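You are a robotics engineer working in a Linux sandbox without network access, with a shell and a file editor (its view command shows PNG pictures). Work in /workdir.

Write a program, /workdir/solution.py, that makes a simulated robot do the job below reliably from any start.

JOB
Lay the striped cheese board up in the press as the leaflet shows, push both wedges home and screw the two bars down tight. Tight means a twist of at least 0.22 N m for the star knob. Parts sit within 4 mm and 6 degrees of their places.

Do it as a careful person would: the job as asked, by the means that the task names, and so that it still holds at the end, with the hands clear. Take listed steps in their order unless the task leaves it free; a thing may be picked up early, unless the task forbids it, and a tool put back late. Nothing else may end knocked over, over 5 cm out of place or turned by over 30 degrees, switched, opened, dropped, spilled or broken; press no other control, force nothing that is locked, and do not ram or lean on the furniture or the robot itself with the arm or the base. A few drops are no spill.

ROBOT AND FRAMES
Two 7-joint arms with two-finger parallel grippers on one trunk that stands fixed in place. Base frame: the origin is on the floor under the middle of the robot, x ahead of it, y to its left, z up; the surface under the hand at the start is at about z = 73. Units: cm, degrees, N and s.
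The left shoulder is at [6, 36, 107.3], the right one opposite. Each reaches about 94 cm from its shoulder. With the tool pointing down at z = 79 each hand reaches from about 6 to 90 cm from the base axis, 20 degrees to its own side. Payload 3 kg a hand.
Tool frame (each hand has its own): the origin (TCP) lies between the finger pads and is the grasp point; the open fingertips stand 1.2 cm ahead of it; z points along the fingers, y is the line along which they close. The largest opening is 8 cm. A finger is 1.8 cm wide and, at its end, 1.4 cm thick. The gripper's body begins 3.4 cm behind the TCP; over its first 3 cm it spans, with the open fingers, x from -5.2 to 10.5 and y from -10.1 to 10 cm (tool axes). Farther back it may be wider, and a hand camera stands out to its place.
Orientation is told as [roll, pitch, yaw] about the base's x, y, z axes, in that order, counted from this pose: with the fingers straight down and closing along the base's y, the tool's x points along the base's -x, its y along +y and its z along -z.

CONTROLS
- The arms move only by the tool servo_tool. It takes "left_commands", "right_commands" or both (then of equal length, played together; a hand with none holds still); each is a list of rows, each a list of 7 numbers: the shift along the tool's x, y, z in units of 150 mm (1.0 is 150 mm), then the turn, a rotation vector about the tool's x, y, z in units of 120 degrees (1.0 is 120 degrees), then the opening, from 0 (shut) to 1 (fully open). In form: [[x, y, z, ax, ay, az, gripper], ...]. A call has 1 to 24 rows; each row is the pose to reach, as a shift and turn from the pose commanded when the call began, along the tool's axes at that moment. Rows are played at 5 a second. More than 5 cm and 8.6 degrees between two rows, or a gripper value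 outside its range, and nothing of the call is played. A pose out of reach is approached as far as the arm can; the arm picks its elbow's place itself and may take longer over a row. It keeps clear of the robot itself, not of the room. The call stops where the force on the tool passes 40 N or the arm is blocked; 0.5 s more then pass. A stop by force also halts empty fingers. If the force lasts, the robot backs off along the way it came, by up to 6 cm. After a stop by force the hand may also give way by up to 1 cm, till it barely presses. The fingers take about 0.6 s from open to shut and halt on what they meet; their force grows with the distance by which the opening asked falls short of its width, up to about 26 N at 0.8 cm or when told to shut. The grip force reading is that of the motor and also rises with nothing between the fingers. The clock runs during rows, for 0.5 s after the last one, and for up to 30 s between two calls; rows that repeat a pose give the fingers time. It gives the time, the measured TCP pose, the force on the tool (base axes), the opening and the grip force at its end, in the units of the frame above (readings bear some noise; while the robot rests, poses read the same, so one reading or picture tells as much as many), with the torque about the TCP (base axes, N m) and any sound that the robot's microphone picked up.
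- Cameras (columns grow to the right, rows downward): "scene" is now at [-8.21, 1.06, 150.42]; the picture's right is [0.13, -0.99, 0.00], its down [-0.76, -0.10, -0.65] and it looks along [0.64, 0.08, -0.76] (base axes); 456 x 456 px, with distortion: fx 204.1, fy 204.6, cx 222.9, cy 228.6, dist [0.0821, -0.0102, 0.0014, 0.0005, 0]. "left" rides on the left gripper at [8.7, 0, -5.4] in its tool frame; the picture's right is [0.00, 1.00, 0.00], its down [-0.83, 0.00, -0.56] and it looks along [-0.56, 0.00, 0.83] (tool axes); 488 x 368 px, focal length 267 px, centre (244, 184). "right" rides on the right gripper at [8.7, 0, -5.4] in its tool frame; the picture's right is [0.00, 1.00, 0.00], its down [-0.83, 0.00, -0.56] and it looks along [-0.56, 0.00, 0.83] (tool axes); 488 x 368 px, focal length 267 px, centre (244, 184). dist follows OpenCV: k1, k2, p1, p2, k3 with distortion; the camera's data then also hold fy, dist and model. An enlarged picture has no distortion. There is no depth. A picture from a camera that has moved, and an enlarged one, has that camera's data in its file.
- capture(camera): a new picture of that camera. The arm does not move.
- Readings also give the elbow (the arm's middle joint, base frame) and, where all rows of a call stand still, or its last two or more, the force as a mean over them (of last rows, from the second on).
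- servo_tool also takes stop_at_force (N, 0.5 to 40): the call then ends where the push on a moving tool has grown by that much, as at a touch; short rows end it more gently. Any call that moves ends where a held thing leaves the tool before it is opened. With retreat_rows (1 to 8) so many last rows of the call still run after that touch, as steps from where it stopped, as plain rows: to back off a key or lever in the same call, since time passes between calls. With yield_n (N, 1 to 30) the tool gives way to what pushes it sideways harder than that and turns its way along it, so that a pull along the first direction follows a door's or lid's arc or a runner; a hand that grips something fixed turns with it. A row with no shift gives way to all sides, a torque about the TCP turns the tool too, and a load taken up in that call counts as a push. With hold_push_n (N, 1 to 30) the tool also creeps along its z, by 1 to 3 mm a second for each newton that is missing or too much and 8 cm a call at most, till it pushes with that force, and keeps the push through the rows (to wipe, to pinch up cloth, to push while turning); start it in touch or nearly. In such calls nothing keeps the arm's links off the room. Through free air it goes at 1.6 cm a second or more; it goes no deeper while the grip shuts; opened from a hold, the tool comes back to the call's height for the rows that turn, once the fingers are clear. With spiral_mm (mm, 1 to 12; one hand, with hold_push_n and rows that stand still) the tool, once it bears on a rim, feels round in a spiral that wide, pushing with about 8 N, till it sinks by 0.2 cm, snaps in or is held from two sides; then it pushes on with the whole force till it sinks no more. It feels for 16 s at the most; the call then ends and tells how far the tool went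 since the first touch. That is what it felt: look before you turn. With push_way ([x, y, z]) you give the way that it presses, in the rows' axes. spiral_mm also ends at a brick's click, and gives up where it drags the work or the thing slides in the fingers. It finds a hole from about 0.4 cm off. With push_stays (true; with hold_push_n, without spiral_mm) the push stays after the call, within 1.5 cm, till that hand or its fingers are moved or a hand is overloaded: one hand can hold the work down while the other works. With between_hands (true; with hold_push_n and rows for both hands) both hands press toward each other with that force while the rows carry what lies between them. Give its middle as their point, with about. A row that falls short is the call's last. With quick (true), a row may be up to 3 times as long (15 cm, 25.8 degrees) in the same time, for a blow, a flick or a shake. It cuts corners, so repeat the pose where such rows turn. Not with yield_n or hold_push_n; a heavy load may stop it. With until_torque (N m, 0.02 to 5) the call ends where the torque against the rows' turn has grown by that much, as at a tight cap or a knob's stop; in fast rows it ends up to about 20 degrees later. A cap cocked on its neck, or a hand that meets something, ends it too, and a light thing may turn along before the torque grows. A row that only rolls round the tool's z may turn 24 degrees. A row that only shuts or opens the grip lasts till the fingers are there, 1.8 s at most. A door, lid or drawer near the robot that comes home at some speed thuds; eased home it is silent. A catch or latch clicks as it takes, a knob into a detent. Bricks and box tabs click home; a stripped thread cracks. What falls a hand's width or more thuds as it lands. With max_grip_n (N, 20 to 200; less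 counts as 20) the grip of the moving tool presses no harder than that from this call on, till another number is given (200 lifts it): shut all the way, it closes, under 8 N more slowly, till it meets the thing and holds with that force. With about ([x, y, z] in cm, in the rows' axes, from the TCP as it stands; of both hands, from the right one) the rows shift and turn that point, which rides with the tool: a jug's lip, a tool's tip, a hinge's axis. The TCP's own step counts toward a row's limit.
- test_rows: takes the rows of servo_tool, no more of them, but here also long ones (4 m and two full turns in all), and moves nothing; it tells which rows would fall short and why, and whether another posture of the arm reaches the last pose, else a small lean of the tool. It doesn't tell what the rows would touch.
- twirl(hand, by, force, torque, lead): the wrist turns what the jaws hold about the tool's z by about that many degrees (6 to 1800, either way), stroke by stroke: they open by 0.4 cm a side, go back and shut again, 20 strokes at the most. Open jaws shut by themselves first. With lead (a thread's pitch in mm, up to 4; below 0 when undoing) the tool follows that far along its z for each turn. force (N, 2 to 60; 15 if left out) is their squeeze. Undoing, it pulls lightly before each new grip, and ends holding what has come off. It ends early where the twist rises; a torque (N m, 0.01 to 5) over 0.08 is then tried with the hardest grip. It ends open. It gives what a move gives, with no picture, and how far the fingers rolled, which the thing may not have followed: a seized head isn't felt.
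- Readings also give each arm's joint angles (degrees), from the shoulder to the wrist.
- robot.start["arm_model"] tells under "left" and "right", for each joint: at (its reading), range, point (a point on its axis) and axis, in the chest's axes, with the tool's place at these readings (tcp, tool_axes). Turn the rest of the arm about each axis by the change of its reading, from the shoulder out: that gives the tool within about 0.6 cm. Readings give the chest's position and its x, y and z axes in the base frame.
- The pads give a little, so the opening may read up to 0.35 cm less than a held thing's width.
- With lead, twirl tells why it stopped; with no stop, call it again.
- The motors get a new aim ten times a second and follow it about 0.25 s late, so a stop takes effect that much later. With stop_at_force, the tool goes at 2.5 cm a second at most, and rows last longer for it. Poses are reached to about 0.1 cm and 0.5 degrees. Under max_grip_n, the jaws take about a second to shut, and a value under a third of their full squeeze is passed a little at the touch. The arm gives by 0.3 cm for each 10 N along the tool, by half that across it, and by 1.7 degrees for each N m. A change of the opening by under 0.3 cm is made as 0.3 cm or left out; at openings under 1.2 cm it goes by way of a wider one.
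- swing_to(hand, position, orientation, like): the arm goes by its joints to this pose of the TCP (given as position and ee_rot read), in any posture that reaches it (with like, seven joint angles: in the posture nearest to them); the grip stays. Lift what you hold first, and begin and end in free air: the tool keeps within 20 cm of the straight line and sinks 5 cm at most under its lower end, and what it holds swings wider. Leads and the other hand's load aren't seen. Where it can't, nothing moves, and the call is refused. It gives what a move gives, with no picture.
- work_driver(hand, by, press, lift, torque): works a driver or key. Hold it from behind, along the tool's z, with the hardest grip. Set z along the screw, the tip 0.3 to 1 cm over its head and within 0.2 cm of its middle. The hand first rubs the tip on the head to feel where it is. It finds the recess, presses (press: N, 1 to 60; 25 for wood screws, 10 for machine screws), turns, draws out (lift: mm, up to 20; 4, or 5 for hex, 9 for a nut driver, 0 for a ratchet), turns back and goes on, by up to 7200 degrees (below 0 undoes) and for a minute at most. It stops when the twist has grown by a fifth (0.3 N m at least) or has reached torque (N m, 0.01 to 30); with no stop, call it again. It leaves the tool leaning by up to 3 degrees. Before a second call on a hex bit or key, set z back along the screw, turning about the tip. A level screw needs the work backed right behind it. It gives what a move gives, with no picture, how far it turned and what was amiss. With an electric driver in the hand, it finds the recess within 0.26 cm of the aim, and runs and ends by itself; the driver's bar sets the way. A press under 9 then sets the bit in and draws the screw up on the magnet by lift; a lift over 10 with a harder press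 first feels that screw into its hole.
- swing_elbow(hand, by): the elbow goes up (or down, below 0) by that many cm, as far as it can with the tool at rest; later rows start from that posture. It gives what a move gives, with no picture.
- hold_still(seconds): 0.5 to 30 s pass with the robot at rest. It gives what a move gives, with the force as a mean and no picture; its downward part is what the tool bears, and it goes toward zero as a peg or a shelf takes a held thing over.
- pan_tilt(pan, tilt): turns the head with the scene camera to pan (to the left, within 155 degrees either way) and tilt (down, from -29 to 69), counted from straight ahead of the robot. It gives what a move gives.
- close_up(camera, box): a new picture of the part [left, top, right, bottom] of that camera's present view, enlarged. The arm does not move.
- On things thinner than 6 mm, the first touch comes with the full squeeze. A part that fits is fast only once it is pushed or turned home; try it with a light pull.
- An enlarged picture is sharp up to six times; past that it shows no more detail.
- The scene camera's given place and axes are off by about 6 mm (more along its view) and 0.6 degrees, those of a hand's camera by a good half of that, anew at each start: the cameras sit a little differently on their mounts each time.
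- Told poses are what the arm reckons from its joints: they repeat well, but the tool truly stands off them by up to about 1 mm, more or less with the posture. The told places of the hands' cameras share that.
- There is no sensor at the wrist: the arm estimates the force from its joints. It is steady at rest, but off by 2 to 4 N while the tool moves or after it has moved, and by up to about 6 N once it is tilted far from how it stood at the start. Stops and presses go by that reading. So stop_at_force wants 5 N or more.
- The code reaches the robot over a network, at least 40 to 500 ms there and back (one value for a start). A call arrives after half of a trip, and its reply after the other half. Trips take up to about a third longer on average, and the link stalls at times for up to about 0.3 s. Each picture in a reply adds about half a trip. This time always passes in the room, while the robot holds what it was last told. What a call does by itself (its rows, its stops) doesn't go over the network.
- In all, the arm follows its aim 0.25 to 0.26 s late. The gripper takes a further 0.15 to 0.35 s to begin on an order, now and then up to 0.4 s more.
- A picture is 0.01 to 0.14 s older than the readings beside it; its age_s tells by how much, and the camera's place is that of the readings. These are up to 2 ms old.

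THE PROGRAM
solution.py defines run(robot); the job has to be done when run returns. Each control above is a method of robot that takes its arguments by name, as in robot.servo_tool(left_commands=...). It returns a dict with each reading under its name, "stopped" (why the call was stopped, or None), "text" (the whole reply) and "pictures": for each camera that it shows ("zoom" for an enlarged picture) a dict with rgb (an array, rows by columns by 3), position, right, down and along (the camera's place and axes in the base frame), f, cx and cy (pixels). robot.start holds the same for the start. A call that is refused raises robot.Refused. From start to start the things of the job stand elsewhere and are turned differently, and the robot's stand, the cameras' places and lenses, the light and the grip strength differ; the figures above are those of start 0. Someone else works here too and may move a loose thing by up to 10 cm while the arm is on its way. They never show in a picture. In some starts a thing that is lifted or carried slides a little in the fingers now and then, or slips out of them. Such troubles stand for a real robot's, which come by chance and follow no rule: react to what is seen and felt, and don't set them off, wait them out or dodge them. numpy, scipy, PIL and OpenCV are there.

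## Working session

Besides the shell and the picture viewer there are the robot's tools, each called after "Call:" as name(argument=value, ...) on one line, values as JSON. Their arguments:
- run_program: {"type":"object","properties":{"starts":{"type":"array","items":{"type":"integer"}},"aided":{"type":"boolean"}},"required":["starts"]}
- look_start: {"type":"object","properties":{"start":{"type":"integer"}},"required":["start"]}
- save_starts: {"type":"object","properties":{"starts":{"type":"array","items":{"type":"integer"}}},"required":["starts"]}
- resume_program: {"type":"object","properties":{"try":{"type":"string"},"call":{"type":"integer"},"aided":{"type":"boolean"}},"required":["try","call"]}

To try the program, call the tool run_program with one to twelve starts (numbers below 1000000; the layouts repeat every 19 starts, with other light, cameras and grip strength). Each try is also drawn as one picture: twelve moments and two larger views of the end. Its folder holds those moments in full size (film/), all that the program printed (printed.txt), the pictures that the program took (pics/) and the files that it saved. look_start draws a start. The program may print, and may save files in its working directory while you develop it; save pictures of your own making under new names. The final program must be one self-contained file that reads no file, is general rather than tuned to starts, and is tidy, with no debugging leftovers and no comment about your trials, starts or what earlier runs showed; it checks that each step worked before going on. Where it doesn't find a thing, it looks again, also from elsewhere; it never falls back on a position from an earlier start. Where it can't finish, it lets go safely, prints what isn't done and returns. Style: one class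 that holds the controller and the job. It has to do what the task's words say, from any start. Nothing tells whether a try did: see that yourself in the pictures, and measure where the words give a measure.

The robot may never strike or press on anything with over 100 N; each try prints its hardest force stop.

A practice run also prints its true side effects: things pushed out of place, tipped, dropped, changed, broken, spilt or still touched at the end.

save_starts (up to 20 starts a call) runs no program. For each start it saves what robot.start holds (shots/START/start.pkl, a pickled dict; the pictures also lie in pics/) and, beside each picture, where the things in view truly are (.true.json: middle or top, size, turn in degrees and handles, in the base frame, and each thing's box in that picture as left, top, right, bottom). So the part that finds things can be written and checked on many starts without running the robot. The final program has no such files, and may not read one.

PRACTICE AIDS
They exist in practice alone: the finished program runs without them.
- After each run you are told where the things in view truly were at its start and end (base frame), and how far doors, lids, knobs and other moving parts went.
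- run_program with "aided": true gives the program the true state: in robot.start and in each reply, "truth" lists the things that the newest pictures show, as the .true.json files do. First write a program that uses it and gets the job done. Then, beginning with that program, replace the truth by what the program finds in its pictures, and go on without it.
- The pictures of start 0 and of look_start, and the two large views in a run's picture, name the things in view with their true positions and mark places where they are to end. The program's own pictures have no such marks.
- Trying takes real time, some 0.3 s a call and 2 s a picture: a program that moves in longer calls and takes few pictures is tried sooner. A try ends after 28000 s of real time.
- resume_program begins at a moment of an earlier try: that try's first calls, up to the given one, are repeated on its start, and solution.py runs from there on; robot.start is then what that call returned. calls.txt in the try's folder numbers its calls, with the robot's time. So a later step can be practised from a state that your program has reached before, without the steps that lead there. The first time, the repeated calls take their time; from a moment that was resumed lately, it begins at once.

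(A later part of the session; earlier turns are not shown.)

```bash
cd /workdir && ls && ls src && wc -l src/* && grep -n "passed its limit" -B8 runs/029_start31/log.txt | cut -c1-200
```

```text
a.out
a.txt
b.out
b.txt
base.py
build.sh
colours.pkl
dump.py
e1.py
e2.py
e3.py
e4.py
e5.py
e6.py
ed.py
es15.pkl
final.sh
fitpress.py
lg.sh
lib.py
lint.py
m.png
mkx.py
mont.py
off.py
old_50_survey.txt
p.out
p.py
p1.py
p2.py
p3.py
p4.py
p5.py
par.sh
pics
pk.py
pk.sh
runs
shots
solution.py
src
src_023
src_024
src_ctx4
st.py
start0
stats.py
t1.py
t10.py
t11.py
t12.py
t13.py
t14.py
t2.py
t20.py
t21.py
t22.py
t23.py
t24.py
t25.py
t26.py
t3.py
t30.py
t31.py
t32.py
t33.py
t34.py
t35.py
t36.py
t37.py
t38.py
t39.py
t4.py
t40.py
t41.py
t5.py
t50.py
t51.py
t52.py
t53.py
t54.py
t55.py
t56.py
t57.py
t58.py
t59.py
t6.py
t60.py
t7.py
t8.py
t9.py
tri.py
x.py
00_head.py
05_const.py
10_geom.py
20_shapes.py
30_motion.py
40_see.py
45_press.py
48_relief.py
50_survey.py
55_stock.py
60_room.py
65_pick.py
67_regrip.py
70_job.py
89_dev.py
90_run.py
    18 src/00_head.py
    49 src/05_const.py
   213 src/10_geom.py
   114 src/20_shapes.py
   120 src/30_motion.py
   157 src/40_see.py
    97 src/45_press.py
    62 src/48_relief.py
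   256 src/50_survey.py
   148 src/55_stock.py
   103 src/60_room.py
   229 src/65_pick.py
   185 src/67_regrip.py
   365 src/70_job.py
    25 src/89_dev.py
    16 src/90_run.py
  2157 total
394-1278 last look left [ 0.04 -0.05  0.  ] 0.46 cost 17.73 rot [0.0, 43.5, -171.8] grip [-0.16  0.    0.64]
395-   call 713 {'stopped in row 3 (left hand)': "the force on the tool changed by as much as was asked; the commanded pose now lies on the row's line, as far a"} stopped in row 3 (left hand): the for
396-1284 TROUBLE the fingers find no room round the knob
397-1284 joints [-18.  71.  13.] [ 10. -35. -31.]
398-   call 717 {'2.22 times; it has an f, cx and cy of its own': ''} None
399-   call 719 {'2.22 times; it has an f, cx and cy of its own': ''} None
400-1295 inspected knob [91.8  46.16 75.3 ] [0.99 0.14 0.  ] [-0.  0.  1.] 0.7 ERR [ 0.   -0.04  0.  ] yaw 158.0 tilt 0
401-1305 last look left [ 0.04 -0.04  0.  ] 0.45 cost 17.36 rot [0.3, 43.9, -171.7] grip [-0.16  0.    0.64]
402:   call 726 {'stops so far': '1, the hardest at 41 N', 'stopped in row 3 (left hand)': 'the force on the tool passed its limit at 41 N (the readings are from after the stop); the commanded pose is
403:   call 727 {'stops so far': '2, the hardest at 69 N', 'stopped in row 2 (left hand)': 'the force on the tool passed its limit at 69 N (the readings are from after the stop); the commanded pose is
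```

```bash
cd /workdir && grep -n "passed its limit" -B8 -A4 runs/029_start40/log.txt | cut -c1-200; cat final.sh build.sh lg.sh
```

```text
306-   call 604 {'stopped in row 7 (right hand)': "the force on the tool changed by as much as was asked; the commanded pose now lies on the row's line, as far a"} stopped in row 7 (right hand): the f
307-979 joints [ -2. -32. -19.] [10. 25. -3.]
308-   call 608 {'2.22 times; it has an f, cx and cy of its own': ''} None
309-   call 610 {'2.22 times; it has an f, cx and cy of its own': ''} None
310-985 inspected wedge [ 62.01 -29.94  75.39] [ 0.13 -0.08 -0.99] [ 0.84 -0.52  0.15] 0.81 ERR [ 0.01 -0.04 -0.01] yaw -32.0 tilt 81
311-990 last look right [-0.    0.01  0.  ] 0.81 cost 16.94 rot [0.0, 43.2, -32.1] grip [-0.47  0.    0.64]
312-995 closed 3.6 3.6 [ 0.03 -0.01 -0.01]
313-   call 616 {'stopped in row 8 (right hand)': 'the held thing left the tool; the commanded pose is now the measured one'} stopped in row 8 (right hand): the held thing left the tool; the commanded
314:   call 617 {'stops so far': '1, the hardest at 48 N', 'stopped in row 8 (right hand)': 'the force on the tool passed its limit at 48 N (the readings are from after the stop); the commanded pose i
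315-   call 618 {'stops so far': '1, the hardest at 48 N'} None
316-   call 619 {'stops so far': '1, the hardest at 48 N'} None
317-1004 TROUBLE the wedge is stuck
318-1004 joints [ -2. -32. -19.] [ 5. 48. -9.]
#!/bin/bash
cd /workdir; cat src/[0-9]*.py | grep -v "# DEV$" | python3 -c "
import sys,re
s=sys.stdin.read()
s=re.sub(r'\n+def run\(robot\)','\n\n\ndef run(robot)',s)
s=re.sub(r'\n+(def |class |@func)',r'\n\n\n\1',s).replace('lru_cache(None)\n\n\n','lru_cache(None)\n')
open('solution.py','w').write(s)"; python3 lint.py
#!/bin/bash
# build.sh [experiment.py]
cd /workdir; cat src/[0-9]*.py $1 > solution.py; python3 -c "import ast;ast.parse(open('solution.py').read())"
#!/bin/bash
# lg.sh run_glob checkpoint lines [width]   or  lg.sh run t=T lines
if [[ $2 == t=* ]]; then C="\$1+0>=${2#t=}{p=1} p"; else C="/CHECKPOINT $2 /{p=1} p"; fi
grep -v "^   call" runs/$1/log.txt | awk "$C" | head -$3 | sed 's/  */ /g; s/\[ /[/g; s/ \]/]/g; s/np.float64//; s/array//; s/and): the force on the tool changed by as muc/F/; s/ERR \[[^]]*[0-9][0-9]\.[^]]*\].*//' | cut -c1-${4:-160}
```

```bash
cd /workdir && cat src/00_head.py src/05_const.py src/30_motion.py src/60_room.py
```

```text
"""Lays up the striped cheese board in its press, wedges it and screws the two bars down.

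Lengths are in cm, angles in degrees, poses are 4 x 4 matrices in the base frame. Parts are
found by fitting their drawn edges to the pictures of the hand cameras, which are first
calibrated on the press itself.
"""
import contextlib
import functools
import itertools
from collections import Counter
from types import SimpleNamespace as Record

import cv2
import numpy as np
from scipy.spatial import ConvexHull, cKDTree
from scipy.spatial.transform import Rotation

OTHER = {"left": "right", "right": "left"}
UP = np.array([0.0, 0.0, 1.0])
SIDE = {"left": 1, "right": -1}

# The robot.
FINGERS_DOWN = np.diag([-1.0, 1.0, -1.0])
CAMERA_MOUNT = np.array([[0, -0.8263, -0.5632, 8.7], [1, 0, 0, 0],
                         [0, -0.5632, 0.8263, -5.4], [0, 0, 0, 1]])
FINGERTIP = 1.22
WIDEST = 8.0
PAD_GIVE = 0.07
FOLDED, WRIST_REACH = 23.5, 71.6
MID_ROLL = -45
PARKED_JOINTS = [-22, -35, 0, 149, 0, 66, -22]

# The press, about the middle of its floor.
FENCE = 11.2
PRESS_FOOT = 2.72
STUD_TOP = 5.2
STUDS = [(8.22, 12.27), (8.22, -12.27), (-8.22, 12.27), (-8.22, -12.27)]
LEAD = 1.25
RUN_DOWN = 1480
TWIST = 0.3
TIGHT = 0.25

# How firmly a fit is held at its first pose, along and about the base axes.
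FREE = (0, 0, 0, 0, 0, 0)
LEVEL = (0, 0, 0, 1e6, 1e6, 0)
SLIDING = (0, 0, 1e7, 1e6, 1e6, 0)
RESTING = (600, 600, 1e7, 1e6, 1e6, 20)
IN_FINGERS = (300, 3e3, 1e3, 1e3, 3, 100)
DAMPING = np.array([20, 20, 20, 0.05, 0.05, 0.05])
BENCH = 73.0
OVERHEAD = BENCH + 31

# The leaflet's order of the strips, from the plain rail to the pockets.
PATTERN = ["brown", "cream", "red", "cream", "orange", "brown",
           "orange", "cream", "red", "cream", "brown"]
COUNTS = Counter(PATTERN, wedge=2, bar=2, knob=4)
BEAMS = ("brown", "orange", "cream", "red", "bar")

# Upper faces in balanced light: log of the lightness L + 16, and a and b as shares of it.
TINTS = {"brown": (3.9, 0.15, 0.19), "orange": (4.27, 0.27, 0.49), "cream": (4.62, 0.0, 0.14),
         "red": (4.08, 0.59, 0.41), "bar": (4.47, 0.07, 0.27), "wedge": (4.19, 0.14, 0.39),
         "knob": (3.6, 0.02, -0.01)}
RAIL_COLOUR = np.array([207.0, 180.0, 142.0])
LEAST_SCORE = 0.36
SURE_SCORE = 0.58
CLEAR_SCORE = 0.7
MOUNT_STIFFNESS = (500, 500, 200, 500, 500, 500)

class CheeseBoardJob:
    """Controls both arms and does the job."""

    def __init__(self, robot):
        self.robot = robot
        self.reading = robot.start
        self.opening = {hand: min(robot.start[hand + "_gripper_width"], WIDEST) for hand in SIDE}
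        chest = pose(robot.start["chest position"], np.transpose(robot.start["chest axes"]))
        self.shoulder = {hand: carry(chest, (6, 36 * side, 0)) for hand, side in SIDE.items()}
        self.whole_picture = {hand: robot.capture(camera=hand)["pictures"][hand] for hand in SIDE}
        self.mount_error = {}
        self.balance = {}
        self.press = self.ground = self.ground_tree = self.far_edge = self.clutter = None
        self.leaflets, self.decoys = np.zeros((0, 3)), []
        self.loose, self.seated = [], []
        self.held = self.stray = self.lost = None
        self.troubled = False
        self.chance = np.random.default_rng(0)

    @contextlib.contextmanager
    def patience(self):
        """Ends an attempt that meets a setback, so that another one can follow."""
        self.troubled = False
        try:
            yield
        except (InterruptedError, self.robot.Refused) as trouble:
            print(f"Trying again: {trouble}")
            self.log("TROUBLE", trouble)  # DEV
            self.troubled = True

    # ---------------------------------------------------------------- moving

    def tool(self, hand):
        axes = Rotation.from_euler("xyz", self.reading[hand + "_ee_rot"], degrees=True)
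        return pose(self.reading[hand + "_position"], axes.as_matrix() @ FINGERS_DOWN)

    def width(self, hand):
        return self.reading[hand + "_gripper_width"]

    def force(self, hand):
        return np.array(self.reading[hand + "_force"])

    def twist(self, hand):
        return self.reading[hand + "_ft_torque"][2]

    @staticmethod
    def hand_pose(place, yaw, lean=(0, 0, 0)):
        """Fingers down, turned by yaw, then leant by a level rotation vector."""
        return pose(place, turn(lean) @ turn(UP * yaw) @ FINGERS_DOWN)

    def heading(self, hand, tool, near=MID_ROLL):
        """A pose's yaw, unwound as the last joint has to take it, its lean and that joint."""
        lean = swing(-UP, tool[:3, 2])
        yaw = bearing(-turn(-lean) @ tool[:3, 0])
        outward = bearing(tool[:3, 3] - 20.7 * tool[:3, 2] - self.shoulder[hand])
        joint = wrap(SIDE[hand] * (yaw - outward) - near) + near
        return outward + SIDE[hand] * joint, lean, joint

    def winding(self, hand, tool):
        """How far a pose takes the last joint from the middle of its range."""
        return abs(self.heading(hand, tool)[2] - MID_ROLL)

    def stretch(self, hand, tool):
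        """How far the wrist has to be from the shoulder for a pose."""
        flange = tool[:3, 3] - 20.7 * tool[:3, 2] - self.shoulder[hand]
        along = flange @ tool[:3, 2]
        return np.hypot(along, np.linalg.norm(flange - along * tool[:3, 2]) - 8.8)

    def line(self, hand, start, goal, step=4.0):
        """Poses from start to goal, a row apart; a wide turn goes the way the last joint can."""
        roll = self.reading[hand + "_joint angles"][6]
        yaw_a, lean_a, joint = self.heading(hand, start, roll)
        shift = goal[:3, 3] - start[:3, 3]
        slight = close(raised(start, shift[2]), goal, 15, 30)
        yaw_b, lean_b, _ = self.heading(hand, goal, joint if slight else MID_ROLL)
        angle = abs(yaw_b - yaw_a) + np.linalg.norm(lean_b - lean_a)
        count = 1 + int(max(np.linalg.norm(shift) / step, angle / min(8.4, 6 + step / 2, 6 * step)))
        return [self.hand_pose(start[:3, 3] + shift * k, yaw_a + (yaw_b - yaw_a) * k,
                               lean_a + (lean_b - lean_a) * k)
                for k in np.arange(1, count + 1) / count]

    def play(self, hand, poses, **options):
        """Runs through the poses; False if the robot stopped or fell short on the way."""
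        while poses:
            poses = self.line(hand, self.tool(hand), poses[0], 4.8) + poses[1:]
            now, poses = poses[:24], poses[24:]
            steps = [inverse(self.tool(hand)) @ goal for goal in now]
            rows = [np.r_[s[:3, 3] / 15, turn_of(s) / 120, self.opening[hand] / WIDEST].tolist()
                    for s in steps]
            self.reading = self.robot.servo_tool(**{hand + "_commands": rows}, **options)
            if self.reading["stopped"] or not close(self.tool(hand), now[-1], 1.0, 3):
                return False
        return True

    def move(self, hand, goal, step=4.0, **options):
        return self.play(hand, self.line(hand, self.tool(hand), goal, step), **options)

    def settle(self, hand, goal):
        """Goes to a pose in free air and takes out what error is left."""
        for _ in range(3):
            if not close(self.tool(hand), goal, 0.04, 0.18):
                self.move(hand, goal, 1.5)
        if not close(self.tool(hand), goal, 0.3, 1.5):
            raise InterruptedError(f"the {hand} arm falls short")

    def jaws(self, hand, opening, **options):
        self.opening[hand] = float(np.clip(opening, 0, WIDEST))
        self.play(hand, [self.tool(hand)] * 3, **options)

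    def rest(self, hand, goal):
        """Goes to a pose in free air and waits for the picture to stand still."""
        return self.play(hand, self.line(hand, self.tool(hand), goal) + [goal])

    def within_reach(self, hand, tool, spare=2.0):
        """The pose, moved toward the shoulder or away from it as far as it has to be."""
        inward = unit((self.shoulder[hand] - tool[:3, 3]) * (1, 1, 0))
        stretch = self.stretch(hand, tool)
        excess = stretch - np.clip(stretch, FOLDED + spare, WRIST_REACH - spare)
        return pose(inward * excess) @ tool

    # ---------------------------------------------------------------- keeping clear of things

    def obstacles(self, centre, radius, but=None):
        """Points of all things near a place, each with how wide a berth it needs."""
        known = np.vstack([carry(self.press, PRESS.skin)]
                          + [carry(part.at, part.shape.skin) for part in self.known(but)])
        points = np.vstack([known, self.clutter])
        berths = np.r_[np.full(len(known), 0.25), np.full(len(self.clutter), 0.9)]
        near = np.linalg.norm(points[:, :2] - centre[:2], axis=1) < radius
        return Record(points=points[near], berths=berths[near])

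    def headroom(self, tool, opening, obstacles, care=1.0, load=None):
        """How far a hand, with the load that it may hold, could sink before it met something."""
        shape = hand_shape(round(opening, 1))
        solids = list(shape.solids)
        low = np.vstack([carry(tool, shape.body) - 0.3 * UP,
                         carry(tool, shape.fingers) + 0.15 * UP])
        if load:
            solids.append((carry(load.grip, load.part.shape.points),
                           moved_planes(load.grip, load.part.shape.hull)))
            low = np.vstack([low, carry(tool, solids[-1][0])])
        rooms = [np.min(low[:, 2] - self.ground_at(low)[0])]
        for k, (piece, planes) in enumerate(solids):
            (west, south, _), (east, north, _) = np.sort(carry(tool, piece), 0)[[0, -1]]
            x, y, _ = obstacles.points.T
            under = (x > west - 3) & (x < east + 3) & (y > south - 3) & (y < north + 3)
            if under.any():
                rooms.append(room_below(moved_planes(tool, planes), obstacles.points[under],
                                        care * (obstacles.berths[under] + 0.5 * (k >= 4))))
        return min(rooms)

    def comfortable(self, hand, tool):
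        """Whether an arm takes a pose with its wrist well bent, and inside the bench's far edge."""
        outward = (tool[:3, 3] - self.shoulder[hand]) * (1, 1, 0)
        lean = 90 - angle_between(outward, tool[:3, 2])
        return (FOLDED < self.stretch(hand, tool) < WRIST_REACH
                and self.winding(hand, tool) < 148
                and carry(tool, hand_shape(0).body)[:, 0].max() < self.far_edge
                and lean < max(np.linalg.norm(outward) - 35, 12))

    def parking(self, hand):
        return self.hand_pose((40, 50 * SIDE[hand], OVERHEAD), 0)

    def park(self, hand):
        if not close(self.parking(hand), self.tool(hand), 2, 10):
            self.go_over(hand, self.parking(hand))

    def straighten(self, hand):
        """Brings the elbow back on top, since it creeps sideways over many moves."""
        if abs(self.reading[hand + "_joint angles"][2]) < 35:
            return
        self.log("straighten", hand, self.reading[hand + "_joint angles"])  # DEV
        with contextlib.suppress(InterruptedError):
            self.park(hand)
        if self.tool(hand)[2, 3] > OVERHEAD - 8:
            self.reading = self.robot.swing_to(
                hand=hand, position=self.parking(hand)[:3, 3].tolist(), orientation=[0, 0, 0],
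                like=PARKED_JOINTS)
            self.log("straightened", self.reading[hand + "_joint angles"], self.reading["stopped"])  # DEV

    def travel(self, hand, goal):
        """Sends the other hand out of the way, then goes to a pose in free air."""
        self.park(OTHER[hand])
        self.go_over(hand, goal)

    def go_over(self, hand, goal):
        """Goes up, across at the lowest height that clears everything, and down to a pose."""
        start = self.tool(hand)
        ends = np.array([start[:3, 3], goal[:3, 3]])
        obstacles = self.obstacles(ends.mean(0), np.linalg.norm(ends[1] - ends[0]) / 2 + 28)
        load = self.held if self.held and self.held.hand == hand else None
        opening = max(self.width(hand), self.opening[hand])
        height = max(at[2, 3] + 2.3 - self.headroom(at, opening, obstacles, 2, load)
                     for at in [start] + self.line(hand, start, goal, 2.0))
        stops = [start] + [raised(at, max(height - at[2, 3], 0)) for at in (start, goal)] + [goal]
        poses = [self.within_reach(hand, at, -0.1)
                 for a, b, step in zip(stops, stops[1:], (2.5, 4.0, 2.0))
                 for at in self.line(hand, a, b, step)]
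        if not self.play(hand, poses + poses[-1:]):
            raise InterruptedError(self.reading["stopped"] or f"the {hand} arm falls short")

    def hover(self, hand, tool):
        """Goes as near to a pose as the hand can safely get."""
        tool = self.within_reach(hand, tool)
        room = self.headroom(tool, self.opening[hand], self.obstacles(tool[:3, 3], 20), 2)
        self.travel(hand, raised(tool, max(2.4 - room, 0)))

    def look_from(self, hand, eye, points):
        """An enlarged view of some points from about that place."""
        self.opening[hand] = WIDEST
        self.hover(hand, pose(eye, FINGERS_DOWN) @ pose(-CAMERA_MOUNT[:3, 3]))
        return self.picture(hand, points)

    def touch(self, hand, goal, force=6, step=0.3):
        """Moves gently toward a pose; True if the hand met something on the way."""
        return not self.move(hand, goal, step, stop_at_force=force)

    def let_go(self, hand, by=1.0):
        """Opens a little and draws the fingers out along themselves, then upward."""
        self.jaws(hand, self.width(hand) + by)
        self.held = None
        self.move(hand, raised(self.tool(hand) @ pose((0, 0, -2)), 2.5), 1.0)
```

```bash
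cd /workdir && cat src/65_pick.py
```

```text
    # ---------------------------------------------------------------- picking up

    def nearest_hand(self, at):
        return min(SIDE, key=lambda hand: np.linalg.norm(self.shoulder[hand] - at[:3, 3]))

    def look_twice(self, hand, points, aside):
        """Two close views of some points, from either side of a place with a free line of sight."""
        def blocked(eye):
            gaps = self.clutter[:, None] - np.linspace(points.mean(0), eye, 12)[2:]
            return np.any((np.linalg.norm(gaps[..., :2], axis=2) < 1.3) & (gaps[..., 2] > 0))

        size = np.linalg.norm(np.ptp(points, axis=0))
        pairs = [[points.mean(0) + (-0.45 * size, shift, 17 + 0.12 * size) + way * np.array(aside)
                  for way in (SIDE[hand], -SIDE[hand])] for shift in (0, 4, -4, 8, -8, 11, -11)]
        return [self.look_from(hand, eye, points)
                for eye in min(pairs, key=lambda pair: sum(map(blocked, pair)))]

    def refound(self, views, part, slide=1.5):
        """The part as the views show it near the pose that it was thought to have."""
        blockers = self.blockers(views, carry(part.at, part.shape.skin), self.known(part))
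        guesses = [turned(part.at, UP * k * 20 / part.shape.half[0]) for k in range(-3, 3)]
        near = self.hunt(views, part.shape, guesses, (slide, 1.5, 0.5), 0.25, 2, blockers,
                         spin(UP * bearing(part.at[:3, 0])))
        finds = [self.judged(views, part.kind, at, blockers) for at in [part.at] + near]
        return self.turned_right(views, self.polished(views, finds, blockers, 3, 0.35), blockers)

    def inspect(self, part):
        """Measures a loose part from close by; gives its score."""
        around = carry(part.at, corners(-part.shape.half - 1.5, part.shape.half + 1.5))
        across = unit(np.cross(UP, part.at[:3, 0])) if part.shape.ends else np.array([0, 1.2, 0])
        views = self.look_twice(self.nearest_hand(part.at), around, 6 * across)
        found = self.refound(views, part)
        for enough in (CLEAR_SCORE,) if part.shape.ends else (CLEAR_SCORE, 0.5):
            if found.score < enough:
                rival = (self.refound(views, part, 11) if part.shape.ends else
                         self.small_near(views, part.kind, found.at[:3, 3], self.known(part)))
                found = rival if rival.score > found.score + 0.02 else found
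        self.log("inspected", part.kind, found.at[:3, 3], found.at[:3, 0], found.at[:3, 2], found.score, self.truth_error(found))  # DEV
        part.at, part.score = levelled(found.at, 16 / part.shape.half[0]), found.score
        if not part.shape.ends and self.flatness(views, part.at) > 0.9:
            self.write_off(part)
        return part.score

    def write_off(self, part):
        """Notes that what was taken for a part is something else."""
        self.log("decoy", part.kind, part.at[:3, 3])  # DEV
        if not self.over_press(part.at, 1):
            self.decoys.append(carry(part.at, part.shape.skin) + UP)
            part.score = 0

    @staticmethod
    def grasp_in(shape, stance, offset, depth, pitch=0, askew=(0, 0, 0), aside=0, cost=0.0):
        """A tool's pose on a part, and the grip, or the part's pose in the tool's frame, it gives.

        The tool may come askew and off-centre, since the closing jaws draw the part square.
        """
        points = carry(inverse(stance), shape.points)
        middle, width = (points[:, 1].min() + points[:, 1].max()) / 2, np.ptp(points[:, 1])
        top = points[np.abs(points[:, 1] - middle) > 0.46 * width, 2].max()
        tool = (stance @ pose((-offset, middle, top - depth / 2)) @ spin((0, pitch, 0))
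                @ pose(UP * (FINGERTIP - depth / 2), FINGERS_DOWN))
        return Record(grip=inverse(tool), width=width, depth=depth, cost=cost,
                      tool=turned(tool, stance[:3, :3] @ askew) @ pose((0, aside, 0)),
                      trusted=not aside and (shape is not KNOB or abs(askew[0]) < 6))

    def grasps(self, part, depth, draws=0):
        """Ways to take a part from above, the plainest first: the usual ones, or some at random."""
        shape, found = part.shape, []
        if shape.ends:
            skews, offsets, pitches, cants = (0,), (0, -1.5, 1.5, -3.5, 3, 5.5), (0, 12), (0,)
        else:
            skews, offsets, pitches = (0, -15, 15, -30, 30), (0,), (0, 12, 24, 35, 44, 52)
            cants = (0, -16, 16, -27, 27)
        stances = [stance for stance in shape.stances if (part.at @ stance)[2, 2] > 0.68]
        for stance in stances:
            roll = np.degrees(np.arctan2(*(part.at @ stance)[2, 1:3]))
            ways = itertools.product(
                skews, offsets, {min(depth, deep) for deep in (depth, 1.15, 0.75, 0.3)},
                cants if abs(roll) < 10 else (0, 0.35 * roll, 0.7 * roll, roll),
                {way * pitch for pitch in pitches for way in (-1, 1)}, [0])
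            if draws:
                least, most = (-30, -0.7, 0.3, -32, -58, -1.7), (30, 0.7, depth, 32, 58, 1.7)
                ways = self.chance.uniform(least, most, (draws // len(stances), 6))
            for skew, offset, deep, cant, pitch, aside in ways:
                cost = (0.5 * abs(offset) + 2 * abs(aside) + 4 * (depth - deep) + 0.15 * abs(skew)
                        + abs(pitch) * (0.3 if shape.ends else 0.05) + (cant / 12) ** 2
                        + abs(cant - roll) * (0.05 if shape.ends else 0.3)
                        + part.misses * self.chance.uniform(0, 4))
                if deep > 0.7 or abs(pitch) > 30:
                    found.append((stance, shape.offset + offset, deep, pitch,
                                  (cant - roll, 0, skew), aside, cost))
        return (self.grasp_in(shape, *way) for way in sorted(found, key=lambda way: way[-1]))

    @staticmethod
    def span(shape, grip):
        """How wide the jaws have to be for a part that lies so between them."""
        return 2 * np.abs(carry(grip, shape.points)[:, 1]).max()

    def plan_grasp(self, part, step, draws=0, best=None):
        """The best free grasp: one that serves at the seat, else one that can right the part."""
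        obstacles = self.obstacles(part.at[:3, 3], 34, part)
        hands = [self.nearest_hand(part.at), OTHER[self.nearest_hand(part.at)]]
        wide = 1.0 if part.shape.ends else 1.4
        for grasp, hand in ((g, h) for g in self.grasps(part, step.depth, draws) for h in hands):
            tool = part.at @ grasp.tool
            if best and best.cost < grasp.cost:
                break
            span = grasp.width if part.shape.ends else self.span(part.shape, inverse(grasp.tool))
            if span > WIDEST - 0.5 or not self.comfortable(hand, tool):
                continue
            cost = (grasp.cost + (hand != hands[0]) + self.detour(hand, grasp, step)
                    + 2 * max(self.stretch(hand, tool) + 1.5 - WRIST_REACH, 0)
                    + self.winding(hand, tool) / 400)
            for gap, care, toll in ((0.5, 0.4, 4), (wide, 1.0, 1), (wide, 2.2, 0)):
                opening = min(span + gap, WIDEST)
                if best and best.cost <= cost or self.headroom(tool, opening, obstacles, care) <= 0:
                    break
                if not best or cost + toll < best.cost:
                    best = Record(**dict(vars(grasp), cost=cost + toll), hand=hand, part=part,
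                                  opening=opening)
        return best

    def detour(self, hand, grasp, step):
        """The cost of what has to follow a grasp before the part can go to its seat."""
        if self.placing(hand, grasp, step) is not None:
            return 0
        return 10 + 0.2 * self.ways_to_rest(SHAPES[step.kind], grasp.grip)[0][0]

    @staticmethod
    def backed_off(tool, distance):
        """A pose moved up between the two faces that the fingers hold."""
        return pose(distance * unit(UP - tool[2, 1] * tool[:3, 1])) @ tool

    def close_on(self, grasp):
        """Takes a last look, feels down round the part and grips it."""
        hand, part = grasp.hand, grasp.part
        self.opening[hand] = grasp.opening
        self.travel(hand, self.backed_off(part.at @ grasp.tool, 4.3))
        views = [self.picture(hand)]
        blockers = self.blockers(views, carry(part.at, part.shape.skin), self.known(part))
        at = self.fit(views, part.shape, part.at, 0.3, RESTING, blockers)
        score = self.judged(views, part.kind, at, blockers).score
        self.log("last look", hand, (at - part.at)[:3, 3], score, "cost", grasp.cost, "rot", self.reading[hand + "_ee_rot"], "grip", grasp.grip[:3, 3])  # DEV
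        part.misses += 1
        if score < LEAST_SCORE / part.misses:
            raise InterruptedError(f"the {part.kind} is not where it was")
        part.at = at
        self.settle(hand, self.backed_off(at @ grasp.tool, 2.5))
        self.touch(hand, at @ grasp.tool, 7, 0.45)
        short = (self.tool(hand) - at @ grasp.tool)[:3, 3]
        if short[2] > max(grasp.depth - 0.7, 0.2):
            self.move(hand, self.backed_off(self.tool(hand), 3), 1.0)
            raise InterruptedError(f"the fingers find no room round the {part.kind}")
        self.jaws(hand, 0, max_grip_n=200)
        self.log("closed", self.width(hand), grasp.width, short)  # DEV
        if not 1 < self.width(hand) < grasp.opening - 0.2:
            self.let_go(hand, grasp.opening - self.width(hand))
            raise InterruptedError(f"the fingers missed the {part.kind}")
        other = grasp.grip @ spin((90, 0, 0)) if part.shape.ends else inverse(grasp.tool)
        misfits = [abs(self.span(part.shape, grip) - PAD_GIVE - self.width(hand))
                   for grip in (grasp.grip, other)]
        if misfits[1] < misfits[0] - (0.02 if part.shape.ends else 0.15):
            grasp.grip, grasp.trusted = other, bool(part.shape.ends)
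        grasp.grip = pose(-short @ self.tool(hand)[:3, :3] * (1, 0, 1)) @ grasp.grip
        self.held, grasp.width = grasp, self.width(hand)
        self.forget(part)

    def regard_load(self):
        """Measures how the held part lies in the fingers now; gives the view that shows it."""
        held, shape = self.held, self.held.part.shape
        view = self.picture(held.hand)
        if self.width(held.hand) < 0.8:
            raise InterruptedError(f"the {held.part.kind} slipped out")
        views = [Record(**dict(vars(view), camera=inverse(self.tool(held.hand)) @ view.camera))]
        guesses = [spin((0, pitch * 11 / shape.half.max(), 0)) @ held.grip
                   for pitch in np.arange(-8, 8.1) * (2 if shape.ends else 0.8)]
        fits = [self.fit(views, shape, at, 0.3, IN_FINGERS)
                for at in [held.grip] + self.hunt(views, shape, guesses, (2, 0, 1), 0.15, 3)]
        slides = [np.abs(carry(at, shape.points) - carry(held.grip, shape.points)).max()
                  for at in fits]
        scores = [self.support(views, shape, at) - 0.12 * np.sqrt(slide)
                  for at, slide in zip(fits, slides)]
        self.log("load", self.width(held.hand), np.array(scores), (fits[np.argmax(scores)] - held.grip)[:3, 3], turn_of(fits[np.argmax(scores)] @ inverse(held.grip)), self.truth_error(Record(kind=held.part.kind, at=self.tool(held.hand) @ fits[np.argmax(scores)])))  # DEV
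        if max(scores) > (0.25 if shape.ends else 0.33):
            held.grip = fits[np.argmax(scores)]
        return view

    def take_up(self, step):
        """Picks up the handiest part for a step, or makes room round one if none is free."""
        parts, seat = self.lying(step.kind), self.press @ step.seat

        def effort(part):
            grasp = self.plan_grasp(part, step)
            return ((grasp.cost if grasp else 60) + 20 * max(SURE_SCORE - part.score, 0)
                    + 0.03 * np.linalg.norm((part.at - seat)[:3, 3]))

        fresh = [part for part in parts if part is self.stray]
        part = self.stray = fresh[0] if fresh else min(parts, key=effort)
        if self.inspect(part) < SURE_SCORE:
            part.doubts += 1
            if part.doubts > 7:
                self.write_off(part)
        if part.score < 0.33:
            self.forget(part)
            self.lost = part
        elif self.on_track(part, step):
            self.forget(part)
            self.finish(self.nearest_hand(seat), part, step)
        else:
            grasp = self.plan_grasp(part, step)
            if not part.shape.ends and (grasp is None or grasp.cost > 20):
                grasp = self.plan_grasp(part, step, 12000, grasp)
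            if grasp is None or part.misses > 2:
                self.drag(part)
            else:
                self.close_on(grasp)
                self.lift(grasp.hand, part)

    def lift(self, hand, part):
        """Raises the part just gripped, unless it turns out to be fast to something."""
        start = self.tool(hand)
        if self.touch(hand, self.backed_off(start, 3.5), 9, 0.5) and self.width(hand) > 0.8:
            self.move(hand, start, 0.5)
            self.loose.append(part)
            self.let_go(hand)
            raise InterruptedError(f"the {part.kind} is stuck")
        part.misses = part.doubts = 0
        self.regard_load()
```

```bash
cd /workdir && sed -n 380,440p runs/029_start31/log.txt | sed "s/'stops so far': '[^']*'//; s/'2.22 times; it has an f, cx and cy of its own': ''/zoom/" | cut -c1-330; sed -n 705,735p runs/029_start31/calls.txt | cut -c1-200
```

```text
1232 confirm knob [-0.03 -0.03 -0.12] [ -0.     0.   -39.09] 0.73 ERR [-17.3  -27.75   7.37] yaw 158.0 tilt 0
1232 CHECKPOINT 16 call 691
1232 STEP knob [  8.22 -12.27   5.75]
1232 joints [22. 25. 14.] [ 10. -35. -31.]
   call 693 {zoom} None
   call 695 {'2.23 times; it has an f, cx and cy of its own': ''} None
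1242 inspected knob [91.82 46.14 75.26] [0.99 0.14 0.  ] [-0.  0.  1.] 0.7 ERR [ 0.02 -0.06 -0.04] yaw 158.0 tilt 0
1254 last look left [ 0.02 -0.03  0.  ] 0.42 cost 16.5 rot [-0.1, 44.0, -172.0] grip [-0.16  0.    0.64]
   call 700 {'stopped in row 4 (left hand)': "the force on the tool changed by as much as was asked; the commanded pose now lies on the row's line, as far a"} stopped in row 4 (left hand): the force on the tool changed by as much as was asked; the commanded pose now lies on the row's line, as far along as the tool got
1258 TROUBLE the fingers find no room round the knob
1258 joints [-19.  72.  15.] [ 10. -35. -31.]
   call 704 {zoom} None
   call 706 {zoom} None
1269 inspected knob [91.82 46.16 75.27] [0.99 0.14 0.  ] [-0. -0.  1.] 0.73 ERR [ 0.02 -0.04 -0.03] yaw 158.0 tilt 0
1278 last look left [ 0.04 -0.05  0.  ] 0.46 cost 17.73 rot [0.0, 43.5, -171.8] grip [-0.16  0.    0.64]
   call 713 {'stopped in row 3 (left hand)': "the force on the tool changed by as much as was asked; the commanded pose now lies on the row's line, as far a"} stopped in row 3 (left hand): the force on the tool changed by as much as was asked; the commanded pose now lies on the row's line, as far along as the tool got
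1284 TROUBLE the fingers find no room round the knob
1284 joints [-18.  71.  13.] [ 10. -35. -31.]
   call 717 {zoom} None
   call 719 {zoom} None
1295 inspected knob [91.8  46.16 75.3 ] [0.99 0.14 0.  ] [-0.  0.  1.] 0.7 ERR [ 0.   -0.04  0.  ] yaw 158.0 tilt 0
1305 last look left [ 0.04 -0.04  0.  ] 0.45 cost 17.36 rot [0.3, 43.9, -171.7] grip [-0.16  0.    0.64]
   call 726 {, 'stopped in row 3 (left hand)': 'the force on the tool passed its limit at 41 N (the readings are from after the stop); the commanded pose is n'} stopped in row 3 (left hand): the force on the tool passed its limit at 41 N (the readings are from after the stop); the commanded pose is now the measured one
   call 727 {, 'stopped in row 2 (left hand)': 'the force on the tool passed its limit at 69 N (the readings are from after the stop); the commanded pose is n'} stopped in row 2 (left hand): the force on the tool passed its limit at 69 N (the readings are from after the stop); the commanded pose is now the measured one
1311 TROUBLE the fingers find no room round the knob
1311 joints [-16.  75.  11.] [ 10. -35. -31.]
   call 728 {} None
   call 729 {} None
   call 730 {zoom} None
   call 731 {} None
   call 732 {zoom} None
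1320 inspected knob [91.83 46.17 75.26] [0.99 0.14 0.  ] [-0. -0.  1.] 0.71 ERR [ 0.03 -0.03 -0.04] yaw 158.0 tilt 0
1320 drag knob [-0.71 -0.71  0.  ] -0.05 0 (np.float64(-167.99999999999997), array([ 15.5, -33.6,   0. ]))
   call 733 {} None
   call 734 {} None
   call 735 {, 'stopped in row 18 (left hand)': "the force on the tool changed by as much as was asked; the commanded pose now lies on the row's line, as far a"} stopped in row 18 (left hand): the force on the tool changed by as much as was asked; the commanded pose now lies on the row's line, as far along as the tool got
   call 736 {} None
1341 dragged [-3.7  -3.78  0.24] 0.25 [0.1 0.6 6.3] None
   call 737 {} None
1342 joints [-9. 61.  3.] [ 10. -35. -31.]
1342 searching knob left
   call 738 {} None
   call 739 {} None
   call 740 {} None
   call 741 {} None
   call 743 {} None
   call 745 {} None
   call 747 {} None
   call 749 {} None
   call 751 {} None
1366 found knob [88.04 42.36 75.14] 8 0 0.68
1366 joints [-17.  24.  24.] [  9. -35. -31.]
   call 753 {} None
   call 754 {zoom} None
   call 755 {} None
   call 756 {zoom} None
1381 inspected knob [88.   42.34 75.27] [0.99 0.14 0.  ] [-0. -0.  1.] 0.73 ERR [-0.   -0.06 -0.03] yaw 157.0 tilt 0
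   call 757 {} None
1385 last look left [0.03 0.04 0.  ] 0.57 cost 14.45 rot [-0.4, -11.9, -6.7] grip [0.05 0.   0.69]
   call 759 {} None
   call 760 {} None
705 1268.6 s servo_tool
706 1268.8 s close_up
707 1275.6 s servo_tool
708 1278.4 s servo_tool
709 1278.6 s capture
710 1279.8 s servo_tool
711 1280.6 s servo_tool
712 1281.5 s servo_tool
713 1282.8 s servo_tool
714 1284.3 s servo_tool
715 1290.5 s servo_tool
716 1292.5 s servo_tool
717 1292.7 s close_up
718 1294.9 s servo_tool
719 1295.0 s close_up
720 1301.8 s servo_tool
721 1304.8 s servo_tool
722 1305.0 s capture
723 1306.2 s servo_tool
724 1307.1 s servo_tool
725 1308.1 s servo_tool
726 1309.4 s servo_tool
727 1310.8 s servo_tool
728 1316.3 s servo_tool
729 1318.2 s servo_tool
730 1318.3 s close_up
731 1320.5 s servo_tool
732 1320.6 s close_up
733 1329.3 s servo_tool
734 1331.8 s servo_tool
735 1336.0 s servo_tool
```

```bash
cd /workdir && cat pk.py | head -30; ls runs/029_start31; ls runs/029_start31/pics | wc -l; ls runs/029_start31/film; grep -n "" runs/029_start31/printed.txt | tail -30 | cut -c1-250
```

```text
from off import *
a=sys.argv[1:]; fs=[f for i in range(0,len(a),3) for f in timed('runs/'+a[i],float(a[i+1]),float(a[i+2]))]; print([os.path.basename(f) for f in fs])
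sheet([cv2.resize(cv2.imread(f),(440,332),interpolation=cv2.INTER_AREA) for f in fs],min(4,len(fs)))
calls.txt
film
film.png
log.txt
pics
printed.txt
solution.py
state0.pkl
state1.pkl
state10.pkl
state11.pkl
state12.pkl
state13.pkl
state14.pkl
state15.pkl
state16.pkl
state17.pkl
state18.pkl
state19.pkl
state2.pkl
state3.pkl
state4.pkl
state5.pkl
state6.pkl
state7.pkl
state8.pkl
state9.pkl
550
00_0s.png
01_44s.png
02_89s.png
03_215s.png
04_334s.png
05_519s.png
06_715s.png
07_891s.png
08_1103s.png
09_1521s.png
10_1938s.png
11_2374s.png
1:Trying again: the wedge is not where it was
2:Trying again: the fingers find no room round the knob
3:Trying again: the fingers find no room round the knob
4:Trying again: the fingers find no room round the knob
5:Trying again: the knob is not where it was
```

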